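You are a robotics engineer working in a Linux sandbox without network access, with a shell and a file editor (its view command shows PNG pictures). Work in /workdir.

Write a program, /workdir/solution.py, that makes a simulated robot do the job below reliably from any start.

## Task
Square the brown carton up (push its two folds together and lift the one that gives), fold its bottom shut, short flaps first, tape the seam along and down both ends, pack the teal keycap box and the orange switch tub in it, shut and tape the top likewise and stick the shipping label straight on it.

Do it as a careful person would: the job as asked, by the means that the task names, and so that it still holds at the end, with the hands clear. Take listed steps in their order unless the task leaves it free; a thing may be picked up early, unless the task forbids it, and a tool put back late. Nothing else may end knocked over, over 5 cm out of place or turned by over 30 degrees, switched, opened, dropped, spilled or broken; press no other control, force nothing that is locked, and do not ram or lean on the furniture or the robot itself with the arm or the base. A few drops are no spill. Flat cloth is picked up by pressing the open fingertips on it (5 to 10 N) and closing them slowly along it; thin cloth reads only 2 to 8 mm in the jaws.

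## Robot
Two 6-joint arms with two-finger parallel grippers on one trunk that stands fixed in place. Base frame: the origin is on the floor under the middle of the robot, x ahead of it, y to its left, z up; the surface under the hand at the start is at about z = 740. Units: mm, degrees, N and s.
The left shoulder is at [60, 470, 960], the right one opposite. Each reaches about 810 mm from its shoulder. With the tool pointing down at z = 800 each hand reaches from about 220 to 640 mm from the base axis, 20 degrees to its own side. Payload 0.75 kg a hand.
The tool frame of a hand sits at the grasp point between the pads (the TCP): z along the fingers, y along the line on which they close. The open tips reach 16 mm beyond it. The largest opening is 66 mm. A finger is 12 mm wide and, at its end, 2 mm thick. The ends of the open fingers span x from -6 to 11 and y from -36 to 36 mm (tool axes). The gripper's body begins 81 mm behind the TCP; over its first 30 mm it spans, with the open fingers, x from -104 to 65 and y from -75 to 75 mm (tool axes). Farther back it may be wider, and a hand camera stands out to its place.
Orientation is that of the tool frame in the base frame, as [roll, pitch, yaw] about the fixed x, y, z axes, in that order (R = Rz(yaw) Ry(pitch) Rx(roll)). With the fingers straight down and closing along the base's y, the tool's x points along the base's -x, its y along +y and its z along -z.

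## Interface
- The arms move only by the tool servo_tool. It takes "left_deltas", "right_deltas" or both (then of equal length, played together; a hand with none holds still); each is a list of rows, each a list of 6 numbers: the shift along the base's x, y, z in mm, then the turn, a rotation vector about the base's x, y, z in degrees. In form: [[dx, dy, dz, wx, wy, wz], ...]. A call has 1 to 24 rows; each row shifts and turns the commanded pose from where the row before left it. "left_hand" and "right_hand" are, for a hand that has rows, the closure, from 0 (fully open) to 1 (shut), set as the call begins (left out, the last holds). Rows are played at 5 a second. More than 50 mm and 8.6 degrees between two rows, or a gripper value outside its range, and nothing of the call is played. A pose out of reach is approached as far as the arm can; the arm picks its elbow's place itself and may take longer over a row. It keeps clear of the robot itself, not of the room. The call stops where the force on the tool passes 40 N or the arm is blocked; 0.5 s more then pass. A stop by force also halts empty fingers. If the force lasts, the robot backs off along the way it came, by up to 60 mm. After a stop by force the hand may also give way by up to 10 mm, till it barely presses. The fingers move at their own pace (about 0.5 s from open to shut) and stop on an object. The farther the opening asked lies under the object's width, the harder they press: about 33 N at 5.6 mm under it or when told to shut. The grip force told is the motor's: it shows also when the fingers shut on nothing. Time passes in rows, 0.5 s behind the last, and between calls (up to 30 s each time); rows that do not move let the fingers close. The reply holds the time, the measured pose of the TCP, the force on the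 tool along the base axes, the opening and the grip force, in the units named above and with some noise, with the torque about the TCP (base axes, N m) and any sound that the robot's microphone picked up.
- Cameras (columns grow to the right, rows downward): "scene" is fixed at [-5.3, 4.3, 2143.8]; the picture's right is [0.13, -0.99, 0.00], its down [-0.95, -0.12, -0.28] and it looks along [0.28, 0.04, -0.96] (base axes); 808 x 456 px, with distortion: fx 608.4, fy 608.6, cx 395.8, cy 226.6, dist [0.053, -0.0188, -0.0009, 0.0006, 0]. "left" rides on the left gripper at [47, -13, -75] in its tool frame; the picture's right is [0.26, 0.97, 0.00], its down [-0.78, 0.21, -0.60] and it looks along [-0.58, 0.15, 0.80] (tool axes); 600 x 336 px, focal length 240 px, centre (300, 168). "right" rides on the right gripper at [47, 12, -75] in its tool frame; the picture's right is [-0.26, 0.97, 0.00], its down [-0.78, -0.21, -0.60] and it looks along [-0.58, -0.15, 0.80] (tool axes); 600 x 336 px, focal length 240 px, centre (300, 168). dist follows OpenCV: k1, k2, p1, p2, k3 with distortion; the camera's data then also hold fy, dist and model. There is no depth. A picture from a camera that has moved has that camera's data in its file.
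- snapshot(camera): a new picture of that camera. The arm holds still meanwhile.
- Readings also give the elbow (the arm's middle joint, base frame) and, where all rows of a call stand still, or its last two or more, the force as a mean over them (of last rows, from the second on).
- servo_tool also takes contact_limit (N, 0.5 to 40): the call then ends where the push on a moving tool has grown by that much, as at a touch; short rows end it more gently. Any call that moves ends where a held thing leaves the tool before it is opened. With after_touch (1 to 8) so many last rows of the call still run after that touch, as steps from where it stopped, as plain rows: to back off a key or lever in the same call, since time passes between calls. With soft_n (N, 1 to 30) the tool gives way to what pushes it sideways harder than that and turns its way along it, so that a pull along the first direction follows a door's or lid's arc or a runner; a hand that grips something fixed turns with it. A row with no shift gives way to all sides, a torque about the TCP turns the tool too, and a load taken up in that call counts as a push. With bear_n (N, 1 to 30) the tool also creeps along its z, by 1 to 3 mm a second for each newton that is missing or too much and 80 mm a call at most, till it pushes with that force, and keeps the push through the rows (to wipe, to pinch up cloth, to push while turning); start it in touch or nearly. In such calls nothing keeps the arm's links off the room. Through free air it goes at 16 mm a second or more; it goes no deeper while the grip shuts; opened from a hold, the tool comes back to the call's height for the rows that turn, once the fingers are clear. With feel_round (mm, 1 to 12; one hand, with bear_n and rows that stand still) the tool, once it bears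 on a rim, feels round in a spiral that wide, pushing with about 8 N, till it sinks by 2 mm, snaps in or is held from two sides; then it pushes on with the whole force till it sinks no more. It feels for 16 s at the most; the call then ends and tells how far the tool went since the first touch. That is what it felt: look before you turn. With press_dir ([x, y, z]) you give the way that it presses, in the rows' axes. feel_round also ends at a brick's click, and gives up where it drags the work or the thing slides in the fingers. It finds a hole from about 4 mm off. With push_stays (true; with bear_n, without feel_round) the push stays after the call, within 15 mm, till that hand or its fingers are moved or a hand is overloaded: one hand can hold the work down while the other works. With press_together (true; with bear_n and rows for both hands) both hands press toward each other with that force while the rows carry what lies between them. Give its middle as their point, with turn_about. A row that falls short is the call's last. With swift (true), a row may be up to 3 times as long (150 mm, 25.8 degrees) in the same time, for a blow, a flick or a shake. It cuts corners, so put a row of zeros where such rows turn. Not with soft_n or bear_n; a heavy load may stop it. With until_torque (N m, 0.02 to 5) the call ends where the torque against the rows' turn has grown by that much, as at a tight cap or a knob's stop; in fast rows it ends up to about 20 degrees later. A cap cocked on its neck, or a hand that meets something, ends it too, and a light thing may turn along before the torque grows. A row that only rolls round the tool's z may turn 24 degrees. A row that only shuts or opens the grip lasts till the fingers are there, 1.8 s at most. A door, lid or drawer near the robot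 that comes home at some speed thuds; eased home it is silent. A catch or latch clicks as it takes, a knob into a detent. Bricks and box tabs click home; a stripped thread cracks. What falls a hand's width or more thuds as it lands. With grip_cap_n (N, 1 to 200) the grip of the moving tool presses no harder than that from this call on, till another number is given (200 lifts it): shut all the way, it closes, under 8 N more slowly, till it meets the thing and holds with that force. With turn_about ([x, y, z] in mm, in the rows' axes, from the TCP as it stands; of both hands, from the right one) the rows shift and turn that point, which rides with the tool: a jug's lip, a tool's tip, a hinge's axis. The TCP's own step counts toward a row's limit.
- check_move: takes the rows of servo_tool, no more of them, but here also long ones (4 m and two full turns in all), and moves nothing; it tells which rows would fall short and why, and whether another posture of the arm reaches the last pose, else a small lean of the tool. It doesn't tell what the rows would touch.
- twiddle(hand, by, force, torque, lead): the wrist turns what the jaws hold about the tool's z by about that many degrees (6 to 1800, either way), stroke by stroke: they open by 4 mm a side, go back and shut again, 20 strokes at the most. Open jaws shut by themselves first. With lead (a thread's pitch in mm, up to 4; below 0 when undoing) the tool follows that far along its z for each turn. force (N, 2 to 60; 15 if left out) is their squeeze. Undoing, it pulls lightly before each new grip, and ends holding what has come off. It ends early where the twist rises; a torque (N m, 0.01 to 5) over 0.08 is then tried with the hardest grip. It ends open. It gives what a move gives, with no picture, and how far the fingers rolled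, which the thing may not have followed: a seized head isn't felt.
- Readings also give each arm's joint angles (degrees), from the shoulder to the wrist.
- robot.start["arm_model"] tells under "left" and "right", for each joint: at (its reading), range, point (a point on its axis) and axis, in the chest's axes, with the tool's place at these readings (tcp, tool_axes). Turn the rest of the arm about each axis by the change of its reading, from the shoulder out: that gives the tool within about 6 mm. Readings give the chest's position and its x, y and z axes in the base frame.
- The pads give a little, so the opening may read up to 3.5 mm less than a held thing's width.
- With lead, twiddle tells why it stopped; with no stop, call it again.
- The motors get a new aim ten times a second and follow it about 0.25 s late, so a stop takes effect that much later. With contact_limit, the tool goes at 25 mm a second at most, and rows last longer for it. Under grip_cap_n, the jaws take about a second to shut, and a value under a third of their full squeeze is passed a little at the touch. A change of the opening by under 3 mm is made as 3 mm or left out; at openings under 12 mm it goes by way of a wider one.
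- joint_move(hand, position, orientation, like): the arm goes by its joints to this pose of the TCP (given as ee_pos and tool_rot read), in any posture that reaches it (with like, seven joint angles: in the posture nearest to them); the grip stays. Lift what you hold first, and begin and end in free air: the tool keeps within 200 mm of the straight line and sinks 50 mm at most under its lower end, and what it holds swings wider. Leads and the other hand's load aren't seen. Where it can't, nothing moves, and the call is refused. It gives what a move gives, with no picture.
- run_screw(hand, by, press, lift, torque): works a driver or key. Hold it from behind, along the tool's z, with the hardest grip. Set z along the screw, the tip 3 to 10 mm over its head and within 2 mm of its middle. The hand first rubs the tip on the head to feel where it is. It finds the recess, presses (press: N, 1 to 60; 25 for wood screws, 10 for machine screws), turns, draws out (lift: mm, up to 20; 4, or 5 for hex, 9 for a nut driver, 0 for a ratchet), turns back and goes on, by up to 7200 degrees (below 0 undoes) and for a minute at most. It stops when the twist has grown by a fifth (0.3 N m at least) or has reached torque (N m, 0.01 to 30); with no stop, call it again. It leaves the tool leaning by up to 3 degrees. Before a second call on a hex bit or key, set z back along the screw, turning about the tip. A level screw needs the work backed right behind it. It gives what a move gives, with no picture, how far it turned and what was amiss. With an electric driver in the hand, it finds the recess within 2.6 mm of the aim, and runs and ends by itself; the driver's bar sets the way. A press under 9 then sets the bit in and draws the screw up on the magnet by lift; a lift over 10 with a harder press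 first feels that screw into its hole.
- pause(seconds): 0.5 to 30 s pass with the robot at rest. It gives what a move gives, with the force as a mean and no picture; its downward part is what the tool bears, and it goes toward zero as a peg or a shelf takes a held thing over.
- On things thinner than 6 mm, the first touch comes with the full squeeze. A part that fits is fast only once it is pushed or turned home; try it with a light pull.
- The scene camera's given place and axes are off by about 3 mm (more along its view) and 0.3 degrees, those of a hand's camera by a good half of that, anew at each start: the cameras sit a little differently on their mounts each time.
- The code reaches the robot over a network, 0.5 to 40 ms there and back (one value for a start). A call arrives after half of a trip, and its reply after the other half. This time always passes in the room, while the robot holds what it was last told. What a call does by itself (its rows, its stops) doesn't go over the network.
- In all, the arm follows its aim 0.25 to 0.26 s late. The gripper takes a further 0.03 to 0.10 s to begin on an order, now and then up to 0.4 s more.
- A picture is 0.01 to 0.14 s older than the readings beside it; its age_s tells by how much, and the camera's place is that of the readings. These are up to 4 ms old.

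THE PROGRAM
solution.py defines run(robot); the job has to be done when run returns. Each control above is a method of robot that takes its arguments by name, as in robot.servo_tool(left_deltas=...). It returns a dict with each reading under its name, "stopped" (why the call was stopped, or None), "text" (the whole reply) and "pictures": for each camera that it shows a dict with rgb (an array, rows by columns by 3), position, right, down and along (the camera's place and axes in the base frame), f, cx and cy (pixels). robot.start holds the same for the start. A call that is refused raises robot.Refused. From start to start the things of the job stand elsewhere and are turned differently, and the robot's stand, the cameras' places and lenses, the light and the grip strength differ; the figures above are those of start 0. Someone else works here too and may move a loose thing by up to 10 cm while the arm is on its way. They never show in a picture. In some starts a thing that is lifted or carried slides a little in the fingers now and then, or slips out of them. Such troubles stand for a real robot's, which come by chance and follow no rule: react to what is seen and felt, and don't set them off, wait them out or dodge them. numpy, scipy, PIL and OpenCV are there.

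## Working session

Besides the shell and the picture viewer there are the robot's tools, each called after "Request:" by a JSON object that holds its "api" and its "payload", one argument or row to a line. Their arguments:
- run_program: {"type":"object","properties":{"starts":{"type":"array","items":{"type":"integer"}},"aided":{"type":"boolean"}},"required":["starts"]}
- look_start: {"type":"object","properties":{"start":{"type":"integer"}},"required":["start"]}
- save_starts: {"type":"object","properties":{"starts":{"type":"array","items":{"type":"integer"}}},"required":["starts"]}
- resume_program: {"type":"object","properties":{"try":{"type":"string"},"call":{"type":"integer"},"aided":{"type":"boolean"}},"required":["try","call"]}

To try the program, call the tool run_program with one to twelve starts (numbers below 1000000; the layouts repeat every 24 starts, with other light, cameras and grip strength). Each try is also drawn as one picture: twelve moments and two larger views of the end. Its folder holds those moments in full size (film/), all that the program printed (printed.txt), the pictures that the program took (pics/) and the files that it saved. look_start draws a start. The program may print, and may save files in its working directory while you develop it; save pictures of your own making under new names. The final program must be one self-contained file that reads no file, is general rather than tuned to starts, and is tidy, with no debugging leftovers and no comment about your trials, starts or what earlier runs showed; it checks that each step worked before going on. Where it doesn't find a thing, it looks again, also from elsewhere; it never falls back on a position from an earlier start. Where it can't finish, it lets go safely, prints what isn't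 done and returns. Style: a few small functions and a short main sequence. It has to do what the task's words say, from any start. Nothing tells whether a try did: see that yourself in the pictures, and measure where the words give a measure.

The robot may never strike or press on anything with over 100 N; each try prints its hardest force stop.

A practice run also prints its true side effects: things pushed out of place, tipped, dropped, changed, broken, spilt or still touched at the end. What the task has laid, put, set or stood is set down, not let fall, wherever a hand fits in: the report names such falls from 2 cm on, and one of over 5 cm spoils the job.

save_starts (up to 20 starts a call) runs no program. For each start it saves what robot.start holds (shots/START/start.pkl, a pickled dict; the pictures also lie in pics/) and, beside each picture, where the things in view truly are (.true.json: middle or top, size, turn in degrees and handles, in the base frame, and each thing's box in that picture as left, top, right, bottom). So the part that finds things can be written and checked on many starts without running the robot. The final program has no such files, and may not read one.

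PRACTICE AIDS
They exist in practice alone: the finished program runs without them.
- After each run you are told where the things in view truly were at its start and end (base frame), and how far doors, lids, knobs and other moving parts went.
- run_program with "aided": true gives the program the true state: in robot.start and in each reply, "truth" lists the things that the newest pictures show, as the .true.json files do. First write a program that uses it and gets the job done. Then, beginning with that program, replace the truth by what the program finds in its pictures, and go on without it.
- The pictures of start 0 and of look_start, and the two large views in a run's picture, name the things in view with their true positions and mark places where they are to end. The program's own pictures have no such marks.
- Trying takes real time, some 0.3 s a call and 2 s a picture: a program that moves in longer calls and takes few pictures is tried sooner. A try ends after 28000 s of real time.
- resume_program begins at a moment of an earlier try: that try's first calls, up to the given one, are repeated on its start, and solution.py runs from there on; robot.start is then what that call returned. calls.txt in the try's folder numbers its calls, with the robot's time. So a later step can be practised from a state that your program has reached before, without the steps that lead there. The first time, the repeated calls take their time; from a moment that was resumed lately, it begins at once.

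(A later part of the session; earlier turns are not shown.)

```bash
cd /workdir; cat s2/f_job.py
```

```text
# ---------------------------------------------------------------- helpers of the steps

def hand(point, along, closing, tip=TIP):
    return tip_at(vec(*point), aim(along, closing), tip)


def pushing(frame, T, *force):
    """A goal from a pose and a force that are both given in a frame."""
    return frame @ T, frame[:3, :3] @ vec(*force)


def together(goals):
    """Paths for some arms, from a list of their joint goals."""
    return {arm: [goal[arm] for goal in goals] for arm in goals[0]}


def poses_of(goals):
    return {arm: goal[0] for arm, goal in goals.items()}


def withdraw(rig):
    """Let go of whatever the hands pinch or press, and draw them back."""
    for arm in rig.arms:
        if not len(arm.held):
            ways = -arm.pose[:3, 2], unit(UP - arm.pose[:3, 2]), UP, unit(shoulder(arm.side) + 400 * UP - origin(arm.pose))
            away = [T for T in (shifted(arm.pose, way * 70) for way in ways) if room(arm.joints(T)) > 0]
            if arm.opening > 1.5:
                rig.grip({arm: min(arm.opening + 20, OPEN)})
            rig.move({arm: (away + [arm.target])[0]}, step=12)


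def persist(rig, step, *arguments, tries=3):
    """Do a step; where it goes wrong, draw back and do it anew."""
    for left in reversed(range(tries)):
        try:
            return step(rig, *arguments)
        except Failed as trouble:
            trouble_note(step, trouble)  # DEV
            if not left:
                raise
            print(f"{step.__name__}: {trouble}; trying again")
            withdraw(rig)


def site_scores(rig, sites, needs, cost, but=()):
    """For some frames, how well the worst need is met there. A need has choices of poses in that frame."""
    score = -cost
    for arm, choices, details in needs:
        hopeful = score > -60
        best = margins(rig, arm, sites[hopeful, None, None] @ choices, but=but, **details).max(1)
        score[hopeful] = np.minimum(score[hopeful], best - cost[hopeful])
    site_note(rig, sites, score, cost, needs, but)  # DEV
    return score


def better_site(rig, scores_at, here, *ranges):
    """The best of all sites in some ranges of x, y and yaw; None if the present place is about as good."""
    sites = np.r_[[here], level(*combinations(*ranges))]
    scores = scores_at(rig, sites)
    return sites[scores.argmax()] if scores[0] < min(scores.max() - 3, 4) else None


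def remoteness(sites, x, y, yaw, per_degree):
    return norm(vec(origin(sites)[:, 0] - x, origin(sites)[:, 1] - y, per_degree * wrap(yaw_of(sites) - yaw))) / 25


def footprint_gaps(rig, frames, half_length, half_width, but=(), height=15):
    """How far a rectangle keeps from everything but the table's top, at each of some frames."""
    outline = dashed(rectangle(-half_length, half_length, -half_width, half_width, height))[::2, 0]
    return distances(apply(frames, outline), surroundings(rig, but)[1:]).min(-1)


# ---------------------------------------------------------------- carrying the keycap box and the tub

HOVER = 125
WIDTHS = {KEYCAPS: 48, TUB: 51}
GRASPS = {KEYCAPS: [tip_at(vec(x, 0, 15), rot_z(turn) @ rot_y(180 + tilt))
                    for x in (-15, 0, 15) for turn in (0, 180) for tilt in (-20, -10, 0, 10, 20)],
          TUB: [pose((0, 0, 50), rot_z(turn) @ rot_y(180 + tilt)) for turn in range(0, 360, 30) for tilt in (-20, -10, 0, 10)]}
SHAPES = {KEYCAPS: [(x, 0, 16, 26) for x in (-45, -15, 15, 45)], TUB: [(0, 0, 20, 30), (0, 0, 42, 30)]}


def in_tool(grasp, spheres):
    return np.c_[apply(inverse(grasp), np.array(spheres)[:, :3]), np.array(spheres)[:, 3]]


def approach(rig, arm, name, plan):
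    """Hover over a thing until it shows where the plan has it. plan makes a list of poses that begins with the grasp."""
    for _ in range(4):
        expected = rig.places[name]
        poses = plan(expected)
        found = locate(rig, name, views_from(rig, {arm: raised(poses[0], HOVER)}))
        period = {KEYCAPS: 180, TUB: 1e-3}.get(name, 360)
        turn = wrap(yaw_of(found) - yaw_of(expected), period)
        rig.places[name] = found = pose(origin(found), rot_z(yaw_of(expected) + turn))
        if norm(origin(found) - origin(expected)) < 15 and abs(turn) < 10 and norm(origin(arm.pose) - origin(poses[0])) < 140:
            return [found @ inverse(expected) @ poses[0], *poses[1:]]
    raise Failed(f"the {name} does not stay in one place")


def check_grip(arm, name, width):
    if abs(arm.opening - width) > 6:
        arm.hold()
        raise Failed(f"the {name} is not in the fingers")


def carry(rig, arm, name, goals, entry=60 * UP, spare=15):
    """Pick a thing up and set it down at the best of some poses, to which it comes from a given offset."""
    around, grasps = rig.carton.blocks() if rig.carton else [], np.array(GRASPS[name])
    puts = np.array(goals) @ grasps[:, None]
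    scores = margins(rig, arm, np.stack([puts, raised(puts, 45), shifted(puts, entry)], 2), [around] * 3, WIDTHS[name] + spare, [name])

    def plan(place):
        picks = np.stack([raised(place @ grasps, up) for up in (0, HOVER)], 1)
        both = np.minimum(margins(rig, arm, picks, [around], OPEN, [name]), scores.max(1))
        best = pick_best(arm, both)
        return picks[best, 0], puts[best, scores[best].argmax()]

    pick, put = approach(rig, arm, name, plan)
    grasp = inverse(rig.places[name]) @ pick
    rig.move({arm: raised(pick, 45)})
    rig.settle(arm)
    rig.move({arm: pick}, step=10)
    rig.grip({arm: 0})
    check_grip(arm, name, WIDTHS[name])
    arm.hold(in_tool(grasp, SHAPES[name]))
    place = rig.places.pop(name)
    try:
        rig.move({arm: raised(pick, 50)}, step=15)
        travel(rig, {arm: shifted(put, entry)})
        rig.settle(arm)
        rig.follow({arm: [raised(put, 45), raised(put, 22)]}, step=15)
        rig.settle(arm)
        check_grip(arm, name, WIDTHS[name])
        rig.move({arm: put}, step=6)
        place = put @ inverse(grasp)
    finally:
        arm.hold()
        rig.places[name] = place
    rig.grip({arm: min(WIDTHS[name] + spare, OPEN)})
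    rig.follow({arm: [raised(put, 45), shifted(put, entry)]}, step=15)


def free_spots(rig, name, xs, ys, wish, arms):
    """Poses for a thing near a wished place, on the bare table or on the flat carton, within reach of some arms."""
    spots = level(*combinations(xs, ys, range(0, 180, 30)))
    half = vec(*THINGS[name].boxes[0][1][:2])
    things = [block(T, (-75, -65, -9), (100, 65, 9)) for T in rig.places.values()]
    clutter = rig.clutter[(distances(rig.clutter, things) > 0) & (rig.clutter[:, 1] < ys[-1] + 120)][::3]
    bare = (np.abs(apply(inverse(spots), clutter)[..., :2]) - half).max(-1).min(-1)
    on_flat = (np.abs(apply(inverse(rig.places.get(FLAT, np.eye(4))), origin(spots))[:, :2]) < (175, 115) - half[0]).all(1)
    gap = np.where(on_flat, np.minimum(footprint_gaps(rig, spots, *half, [name, FLAT]), 55), footprint_gaps(rig, spots, *half, [name]))
    stretch = sum(np.maximum(norm((origin(spots) - shoulder(arm.side))[:, :2]) - 570, 0) for arm in arms)
    best = (np.minimum(np.minimum(bare, 25), gap - 45) - norm(origin(spots)[:, :2] - wish) / 8 - stretch).argmax()
    return [spots[best] @ pose((0, 0, 9 * on_flat[best]), rot_z(turn)) for turn in range(0, 360, 180 if name == KEYCAPS else 45)]


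def set_aside(rig, name):
    """Move a thing to the right of where the carton is handled, by way of the left hand if need be."""
    picks = np.stack([raised(rig.places[name] @ np.array(GRASPS[name]), up) for up in (0, HOVER)], 1)
    if margins(rig, rig.right, picks, (), OPEN, [name]).max() < 3:
        spots = free_spots(rig, name, np.arange(rig.edge + 40, 520, 20), range(-140, 100, 20), (380, -20), rig.arms)
        carry(rig, rig.left, name, spots)
        park(rig, rig.left)
    wish = (rig.edge + 130, -330) if name == KEYCAPS else (rig.edge + 260, -330)
    carry(rig, rig.right, name, free_spots(rig, name, np.arange(rig.edge + 40, 620, 20), range(-440, -230, 20), wish, [rig.right]))


# ---------------------------------------------------------------- squaring the carton up

PAD = vec(2.5, -33, 16)  # the end of one finger of the open hand
FRONT_WALL = pose((-75, 0, 0))  # the middle of the wall that stays on the table, in the flat carton's frame
CLAMP_SPINS = vec(0, 180, -30, 30, 150, 210)


def fold_poses(gap, heights=(3, 6), angle=0):
    """The left hand as a stop at one fold and a right finger at the other, which is lifted by an angle."""
    late, tilt, radius = max(0, angle - 30) / 60, 25 + angle / 4, gap + np.interp(angle, (9, 16, 45, 90), (149, 147, 145, 146))
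    return (hand((-107 - gap, 0, heights[0]), (sin(tilt), 0, -cos(tilt)), (-1, 0, 0)),
            hand((105 + radius * cos(angle), 0, radius * sin(angle) + heights[1] * (1 - late)),
                 (-sin(20 - 13 * late), .55 * late, -cos(20 - 13 * late)), (-1, 0, 0), PAD))


def wedge_pose(angle):
    """The left hand as it bends a short bottom flap into the lying carton."""
    way = 5 + angle / 4.5
    return hand((-105 + 52 * sin(angle) - 7 * cos(angle), -45 - 52 * cos(angle) - 7 * sin(angle), 45),
                (cos(way) * sin(60), sin(way) * sin(60), -cos(60)), (-1, 0, 0))


def clamp_pose(side, gap, spin, lying=False):
    """An open hand against a short wall, in a frame in the middle of the carton, which leans to the right as it lies."""
    tilt = 10 * (lying and side > 0)
    return hand((-side * (105 + gap), 0, 0), (side * cos(tilt), 0, -sin(tilt)), rot_x(spin) @ UP)


def standing_way(wall):
    """Frames of the carton's middle from lying to standing."""
    lying = wall @ pose((15, -10, 92))
    standing = shifted(lying, (10, 0, 39)) @ pose(axes=rot_x(-90))
    return [lying, *(raised(lying, 105) @ pose(axes=rot_x(-15 * k)) for k in range(7)), raised(standing, 15), raised(standing, -2)]


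def clamp_choices(side, way):
    stations = (1, 45), (0, 45), (0, 0), (3, 0), (5, 0), (-1, 0), (-1, 40), (-3, 50)
    return np.array([[way[i] @ clamp_pose(side, gap, spin, i == 0) for i, gap in stations] for spin in CLAMP_SPINS])


def squaring_scores(rig, sites):
    needs = [(rig.left, FRONT_WALL @ np.array([[fold_poses(16, (12, 0))[0], wedge_pose(0), wedge_pose(90)]]), {}),
             (rig.right, FRONT_WALL @ np.array([[fold_poses(16, (0, 12))[1], fold_poses(0, angle=90)[1]]]), {"opening": OPEN})]
    needs += [(arm, clamp_choices(arm.side, standing_way(FRONT_WALL)), {"opening": OPEN}) for arm in rig.arms]
    cramped = np.maximum(12 - np.minimum(footprint_gaps(rig, sites, 181, 120, [FLAT]), origin(sites)[:, 0] - rig.edge - 90), 0)
    return site_scores(rig, sites, needs, cramped + remoteness(sites, 380, 110, -100, 7), [FLAT])


PRESS_POINTS = vec(*combinations((-160, -80, 15, 90, 160), (-95, 0, 95)), 9)  # on the flat carton


def press_pose(arm, points):
    """The shut hand on level things, leaning a little so that it reaches both near and far."""
    x, y, _ = np.moveaxis(points - shoulder(arm.side), -1, 0)
    lean = np.interp(np.hypot(x, y), (250, 600), (8, -12))
    return tip_at(points, rot_z(bearing(x, y)) @ rot_y(lean) @ rot_z(-bearing(x, y)) @ rot_y(180))


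def press_pairs(rig, frames, spare=0):
    """For poses of the flat carton: with which pairs of points under the left and right hands it can be turned."""
    points = np.float32(apply(frames, PRESS_POINTS))
    left, right = ((np.abs(norm((points - shoulder(arm.side))[..., :2]) - 440) < 195 - spare) & (points[..., 0] > rig.edge + 8 + spare)
                   for arm in rig.arms)
    return (left[..., :, None] & right[..., None, :] & (points[..., :, None, 1] - points[..., None, :, 1] > 120 + spare)
            & (norm(PRESS_POINTS[:, None] - PRESS_POINTS) > 230))


def sliding_way(rig, start, goal):
    """Poses through which the flat carton can slide to a goal without touching anything."""
    start, goal = (np.r_[origin(T)[:2], yaw_of(T)] for T in (start, goal))
    start[2] = goal[2] + wrap(start[2] - goal[2])
    states = vec(*np.meshgrid(goal[0] + 15 * np.arange(-6, 20), goal[1] + 15 * np.arange(-14, 26),
                              np.linspace(goal[2], start[2], int(abs(start[2] - goal[2]) / 9) + 2), indexing="ij"))
    frames, moves = level(*np.moveaxis(states, -1, 0)), list(itertools.product((-1, 0, 1), repeat=3))
    clear = np.minimum(footprint_gaps(rig, frames, 181, 120, [FLAT]), states[..., 0] - rig.edge - 50)
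    pairs = np.packbits(press_pairs(rig, frames, 12).reshape(*clear.shape, -1), -1)
    tolls = [(1 + np.maximum(20 - clear, 0) ** 2 / 30) * (norm(move) or 1e6)
             + 500 * abs(move[2]) * ~(pairs & np.roll(pairs, np.negative(move), (0, 1, 2))).any(-1) for move in moves]
    rest = np.full(clear.shape, 1e9)
    rest[6, 14, 0] = 0
    for _ in range(70):
        around = np.lib.stride_tricks.sliding_window_view(np.pad(rest, 1, constant_values=1e9), clear.shape)
        ahead = around.reshape(-1, *clear.shape) + tolls
        rest = np.minimum(rest, ahead.min(0))
    cells = [np.unravel_index(norm((states - start) * (1, 1, 100)).argmin(), clear.shape)]
    while rest[cells[-1]] and len(cells) < 70:
        cells.append(tuple(np.add(cells[-1], moves[ahead[(slice(None), *cells[-1])].argmin()])))
    log('slide clearance', min(clear[cell] for cell in cells).round(), len(cells), round(rest[cells[0]]), *[np.int32(states[cell]) for cell in cells[::5]])  # DEV
    return level(*np.array([start] + [states[cell] for cell in cells[1:] or cells]).T)


def slide_flat(rig, way):
    """Slide the flat carton along the first stretch of a way: with two fingertips, or straight with one."""
    lengths = np.cumprod(press_pairs(rig, way), 0).sum(0)
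    apart = norm(PRESS_POINTS[:, None] - PRESS_POINTS)
    pair = np.unravel_index((lengths * (apart + 200)).argmax(), lengths.shape)
    straight = np.sum(np.abs(yaw_of(way) - yaw_of(way[0])) < 0.01)
    if max(lengths[pair], straight) < 2:
        raise Failed("the flat carton cannot be turned where it lies")
    if lengths[pair] >= straight:
        points = {arm: apply(way[:lengths[pair]], PRESS_POINTS[i]) for arm, i in zip(rig.arms, pair)}
    else:
        points = {rig.left: apply(way[:straight], (15, 0, 9))}
    paths = {arm: press_pose(arm, along) for arm, along in points.items()}
    travel(rig, {arm: raised(path[0], 60) for arm, path in paths.items()}, 0)
    rig.move({arm: raised(path[0], 14) for arm, path in paths.items()}, step=15)
    rig.move({arm: (path[0], -8 * UP) for arm, path in paths.items()}, step=7)
    rig.follow({arm: [(b, 3 * unit(origin(b) - origin(a) + 1e-6) - 8 * UP) for a, b in zip(path, path[1:])]
                for arm, path in paths.items()}, step=14, batch=12)
    rig.follow({arm: [(path[-1], -8 * UP), raised(path[-1], 15), raised(path[-1], 70)] for arm, path in paths.items()})
    rig.places[FLAT] = way[len(paths[rig.left]) - 1]


def place_flat(rig):
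    """Bring the flat carton to where both hands can square it up."""
    for _ in range(8):
        park(rig, rig.right)
        place = locate(rig, FLAT, views_from(rig, {rig.left: vantage(rig, rig.left, origin(rig.places[FLAT]), 400, (10, 25))}))
        site = better_site(rig, squaring_scores, place, np.arange(rig.edge + 105, 470, 15), range(40, 260, 15), (-92, -100, -108, -116))
        if site is None:
            return place
        slide_flat(rig, sliding_way(rig, place, site))
    raise Failed("the flat carton does not slide to a free place")


def push_folds(rig):
    """Push the two folds together and lift the one that gives until the walls stand. Returns the lower wall's frame."""
    wall = place_flat(rig) @ FRONT_WALL

    def both(gap, heights, push=0, angle=0, down=0):
        return {arm: pushing(wall, T, arm.side * push, 0, -down) for arm, T in zip(rig.arms, fold_poses(gap, heights, angle))}

    def tips():
        return np.array([apply(rig.left.pose, TIP), apply(rig.right.pose, PAD)])

    def span():
        return norm(np.subtract(*tips()))

    travel(rig, poses_of(both(16, (70, 70))), {rig.left: 0, rig.right: OPEN})
    rig.move(both(16, (10, 10)))
    rig.move(both(16, (-6, -6), down=3), step=5)
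    wanted = tips()[:, 2] + (3.5, 6)
    heights = wanted - TABLE
    for _ in range(8):
        rig.move(both(14, heights + 10))
        for goals in (both(6, heights), both(0, heights, 3), both(0, heights, 21)):
            rig.move(goals, step=4)
            miss = wanted - tips()[:, 2]
            log('fold miss', miss, 'span', round(span(), 1))  # DEV
            if span() < 345:
                rig.move(both(14, heights + 2), step=8)
                raise Failed("the fingers slid over the folds")
            if np.abs(miss).max() > 2.2:
                heights = heights + miss
                break
        else:
            before = span()
            rig.move(both(0, heights, 21, 9), step=5, batch=1)
            rig.follow(together([both(0, heights, 17, 16), both(0, heights, 10, 28)]), step=10, batch=1)
            log('gain', round(before - span(), 1))  # DEV
            if 5 < before - span() < 25:
                rig.follow(together([both(0, heights, push, angle) for push, angle in ((5, 45), (3, 60), (2, 75), (2, 90))]), step=8)
                return wall
            rig.move(both(0, heights, 5), step=10)
        rig.move(both(14, heights + 2), step=6)
    raise Failed("no fold of the flat carton gives")


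def wedge_open(rig, wall):
    """While the right finger holds the walls up, bend a short flap in so that they stay so."""
    left, right = rig.arms
    rig.move({right: pushing(wall, fold_poses(-6, (0, 0), 90)[1], -2, 0, -12)})
    rig.move({left: wall @ shifted(fold_poses(0, angle=90)[0], (-35, 0, 67))})
    rig.move({left: wall @ shifted(wedge_pose(0), (-30, 0, 40))}, by_joints=True)
    rig.move({left: wall @ shifted(wedge_pose(0), (-12, 0, 0))})
    rig.follow({left: [pushing(wall, wedge_pose(angle), *vec(cos(angle), sin(angle), 0) * min(3, angle / 10))
                       for angle in range(0, 91, 15)]}, step=10, batch=6)
    rig.follow({left: [wall @ T for T in (*map(wedge_pose, (60, 30, 10)), shifted(wedge_pose(0), (-30, 0, 40)))]}, step=15)
    rig.move({right: shifted(right.pose, wall[:3, :3] @ (10, 0, 20))}, step=8)
    rig.move({right: shifted(right.pose, wall[:3, :3] @ (40, 0, 50))})


def stand_up(rig, wall):
    """Take the lying carton between both hands and stand it bottom up."""
    lying, *_, standing = way = standing_way(wall)
    spins = {arm: CLAMP_SPINS[best_of(rig, arm, clamp_choices(arm.side, way), (), OPEN, cost=6 * np.abs(sin(CLAMP_SPINS)))]
             for arm in rig.arms}

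    def both(frame, gap, push=0):
        return {arm: pushing(frame, clamp_pose(arm.side, gap, spins[arm], frame is lying), arm.side * push, 0, 0) for arm in rig.arms}

    rig.carton = Carton(wall, 150, flaps=(90,) * 4)
    travel(rig, poses_of(both(way[1], 45)), OPEN)
    rig.move(both(lying, 45))
    rig.follow(together([both(lying, 0), both(lying, 0, 8)]), step=8)
    rig.follow(together([both(frame, 0, 8) for frame in way[1:-1]]), step=15, turn=6)
    rig.follow(together([both(standing, 0, 8), both(raised(standing, 2), 6)]), step=5)
    rig.follow(together([both(raised(standing, 5), 40), both(way[-3], 50)]), step=15)
    rig.carton = Carton(standing @ pose((0, 0, -17), rot_x(90) @ rot_z(180)), UPSIDE_DOWN, 0, (25, 0, 0, 0))


def square_up(rig):
    wall = persist(rig, push_folds, tries=4)
    del rig.places[FLAT]
    wedge_open(rig, wall)
    stand_up(rig, wall)
    observe(rig, skew=35)


# ---------------------------------------------------------------- folding the flaps

def sprung(angle):
    """The angle to which a flap springs back from an angle that it was creased to."""
    return np.sign(angle) * np.clip(0.6 * abs(angle) - 7, 0, 70)


def pusher(rig, arm, flap, begin, end, extra=()):
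    """Plan how a fingertip pushes a flap from one angle to another. Returns the hand's goal as a function of the angle."""
    short, outward, squaring = flap in (FAR, NEAR), end < begin, np.clip(rig.carton.skew / 8, -1, 1)
    carton = Carton(rig.carton.frame, rig.carton.top, 0 if short else rig.carton.skew, rig.carton.flaps)
    hinge, way = carton.flap(flap, 0), vec(1 if outward else -1, -squaring * short, 0)

    def spot(axes, angle, off=0, up=0):
        if outward:
            at = (-4 - off, 0, 56)
        elif short:
            at = (4 + off + max(0, 45 - angle) / 4, 15 * squaring, 48 + max(0, 60 - angle) / 6)
        else:
            at, axes = (4 + off + max(0, -angle) / 8, 0, 55 + max(0, -angle) / 8), rot(hinge[:3, 1] * (9 - angle / 5)) @ axes
        return tip_at(apply(carton.flap(flap, angle), at) + up * UP, axes)

    other_half = block(hinge, (-400, -300, 0), (-107 if short else -68 if outward else -77, 300, 400))
    near = [other_half, *extra] + carton.blocks((1, 3, 5, 7) if short else (0, 2, 4, 6) if outward else range(4))
    keys = np.linspace(begin, end, 4)
    own = [[] if short or outward else [block(carton.flap(flap, angle), (-2, -107, 0), (2, 107, FLAP))] for angle in keys]
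    axes = best_axes(rig, arm, lambda axes: [spot(axes, angle) for angle in keys] + [spot(axes, begin, 20, 50), spot(axes, sprung(end), 20, 50)],
                     [near + more for more in own] + [list(extra)], (10, 20, 28) if short or outward else range(10, 71, 10))
    return lambda angle, off=0, up=0, push=0: (spot(axes, angle, off, up), carton.flap(flap, angle)[:3, :3] @ way * push)


def push_flaps(rig, flaps, end, push, extra=()):
    """Push flaps to an angle, each with its hand, and let them spring back."""
    carton = rig.carton
    begins = {arm: min(carton.flaps[flap], 50) for arm, flap in flaps.items()}
    goals = {arm: pusher(rig, arm, flap, begins[arm], end, extra) for arm, flap in flaps.items()}

    def at(share, **details):
        return {arm: goals[arm](begins[arm] + share * (end - begins[arm]), **details) for arm in flaps}

    travel(rig, poses_of(at(0, off=20, up=50)), 0)
    rig.move(at(0, off=18))
    rig.follow(together([at(share, push=push * min(1, 3 * share)) for share in np.linspace(0, 1, 10)]), step=10, batch=6)
    rig.wait()
    rig.follow({arm: [goals[arm](angle, off=6 if end > 100 else 20) for angle in np.linspace(end, sprung(end), 4)[1:]]
                for arm in flaps}, step=12)
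    rig.move({arm: goals[arm](sprung(end), off=20, up=50) for arm in flaps})
    carton.flaps[list(flaps.values())] = sprung(end)


def pinch_pose(carton, angle, spin, back=0, inward=0):
    """The right hand round the near end of the right long flap."""
    return carton.flap(RIGHT, angle) @ hand((-inward, -56 - back * sin(50), 10 + back * cos(50)), (0, sin(50), -cos(50)), (spin, 0, 0))


def start_long_flaps(rig):
    """The short flaps stand up enough to block the long ones: hold them down and lead the long ones over them."""
    (left, right), carton = rig.arms, rig.carton
    spin, first = max((1, -1), key=lambda spin: -pinch_pose(carton, 0, spin)[2, 0]), np.clip(carton.flaps[RIGHT], -15, 20)
    pinching = hand_blocks(pinch_pose(carton, 42, spin))

    def on_short(axes, angle, off=4, up=0):
        return tip_at(apply(carton.flap(FAR, angle), (off, 8, 50)) + (up - 2) * UP, axes)

    leaned = Carton(carton.frame, carton.top, carton.skew, (90, carton.flaps[LEFT], 90, 42))
    axes = best_axes(rig, left, lambda axes: [on_short(axes, 95), on_short(axes, 60, 15, 50)],
                     [leaned.blocks((1, 5, 7)) + pinching], (10, 20, 28))
    above = pinch_pose(carton, first, spin, inward=5)
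    travel(rig, {left: on_short(axes, 60, 15, 50), right: raised(above, 90)}, {left: 0, right: 56})
    rig.settle(right)
    rig.follow({left: [on_short(axes, 60, 15), on_short(axes, 80), (on_short(axes, 97), -1.5 * UP)],
                right: [raised(above, 40), raised(above, 15), pinch_pose(carton, first, spin)]}, step=10)
    rig.move({right: pinch_pose(carton, 22, spin)})
    rig.grip({right: 0})
    if right.opening < 1.5:
        raise Failed("the long flap is not between the fingers")
    rig.follow({right: [pinch_pose(carton, angle, spin) for angle in (30, 37, 44)]}, step=10, turn=4, batch=3)
    rig.move({left: on_short(axes, 90, up=100)})
    carton.flaps[RIGHT] = 42
    push_flaps(rig, {left: LEFT}, 95, 7, pinching)
    rig.move({right: pinch_pose(carton, 18, spin)}, turn=4)
    rig.grip({right: 24})
    rig.move({right: pinch_pose(carton, 18, spin, back=110)})
    carton.flaps[RIGHT] = 18


def tuck_short_flaps(rig):
    for _ in range(3):
        if rig.carton.flaps[[FAR, NEAR]].min() > 68 and abs(rig.carton.skew) < 7:
            return
        push_flaps(rig, {rig.left: FAR, rig.right: NEAR}, 145, 4)
        observe(rig, skew=abs(rig.carton.skew) + 8)
    raise Failed("the short flaps do not stay folded")


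def fold_long_flaps(rig):
    """Crease both long flaps so that they lean far over the short ones."""
    sides = {rig.left: LEFT, rig.right: RIGHT}
    for _ in range(6):
        angles = rig.carton.flaps[[LEFT, RIGHT]]
        if angles.min() > 35:
            return
        if angles.min() < -18:
            push_flaps(rig, sides, 6, 4)
        elif angles.max() < 30:
            start_long_flaps(rig)
        else:
            push_flaps(rig, sides, 95, 9)
        observe(rig)
    raise Failed("the long flaps do not fold over the short ones")


def swivel(rig):
    """Draw the open carton by a long flap to where it can be taped."""
    arm = rig.left
    for _ in range(5):
        carton = rig.carton
        site = better_site(rig, taping_scores, raised(carton.frame, -carton.top),
                           np.arange(max(rig.edge + 100, 320), 440, 12), range(-40, 150, 15), range(15, 46, 4))
        if site is None:
            return
        off = difference(carton.frame, raised(site, carton.top))
        way = stepped(carton.frame, off * np.linspace(0, 1, 5)[:, None]) @ inverse(carton.frame)
        which = RIGHT if carton.flaps[LEFT] > 25 else LEFT
        flap = carton.flap(which, carton.flaps[which])
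        pinches = [flap @ pose((0, 0, FLAP - 35), rot_x(tilt) @ aim(-UP, (spin, 0, 0))) for spin in (1, -1) for tilt in (-20, 0, 20)]
        choices = [[pinch @ pose((0, 0, -70)), *(way @ pinch), way[-1] @ pinch @ pose((0, 0, -70))] for pinch in pinches]
        above, *path, away = best_poses(rig, arm, choices, (), 40)
        travel(rig, {arm: above}, 40)
        rig.move({arm: path[0]}, step=15)
        rig.grip({arm: 0})
        rig.follow({arm: path[1:]}, step=12)
        rig.grip({arm: 30})
        rig.move({arm: away})
        rig.carton = Carton(site, carton.top, carton.skew, carton.flaps)
        observe(rig, skew=abs(carton.skew) + 5)
    raise Failed("the carton does not go where it is to be taped")
```

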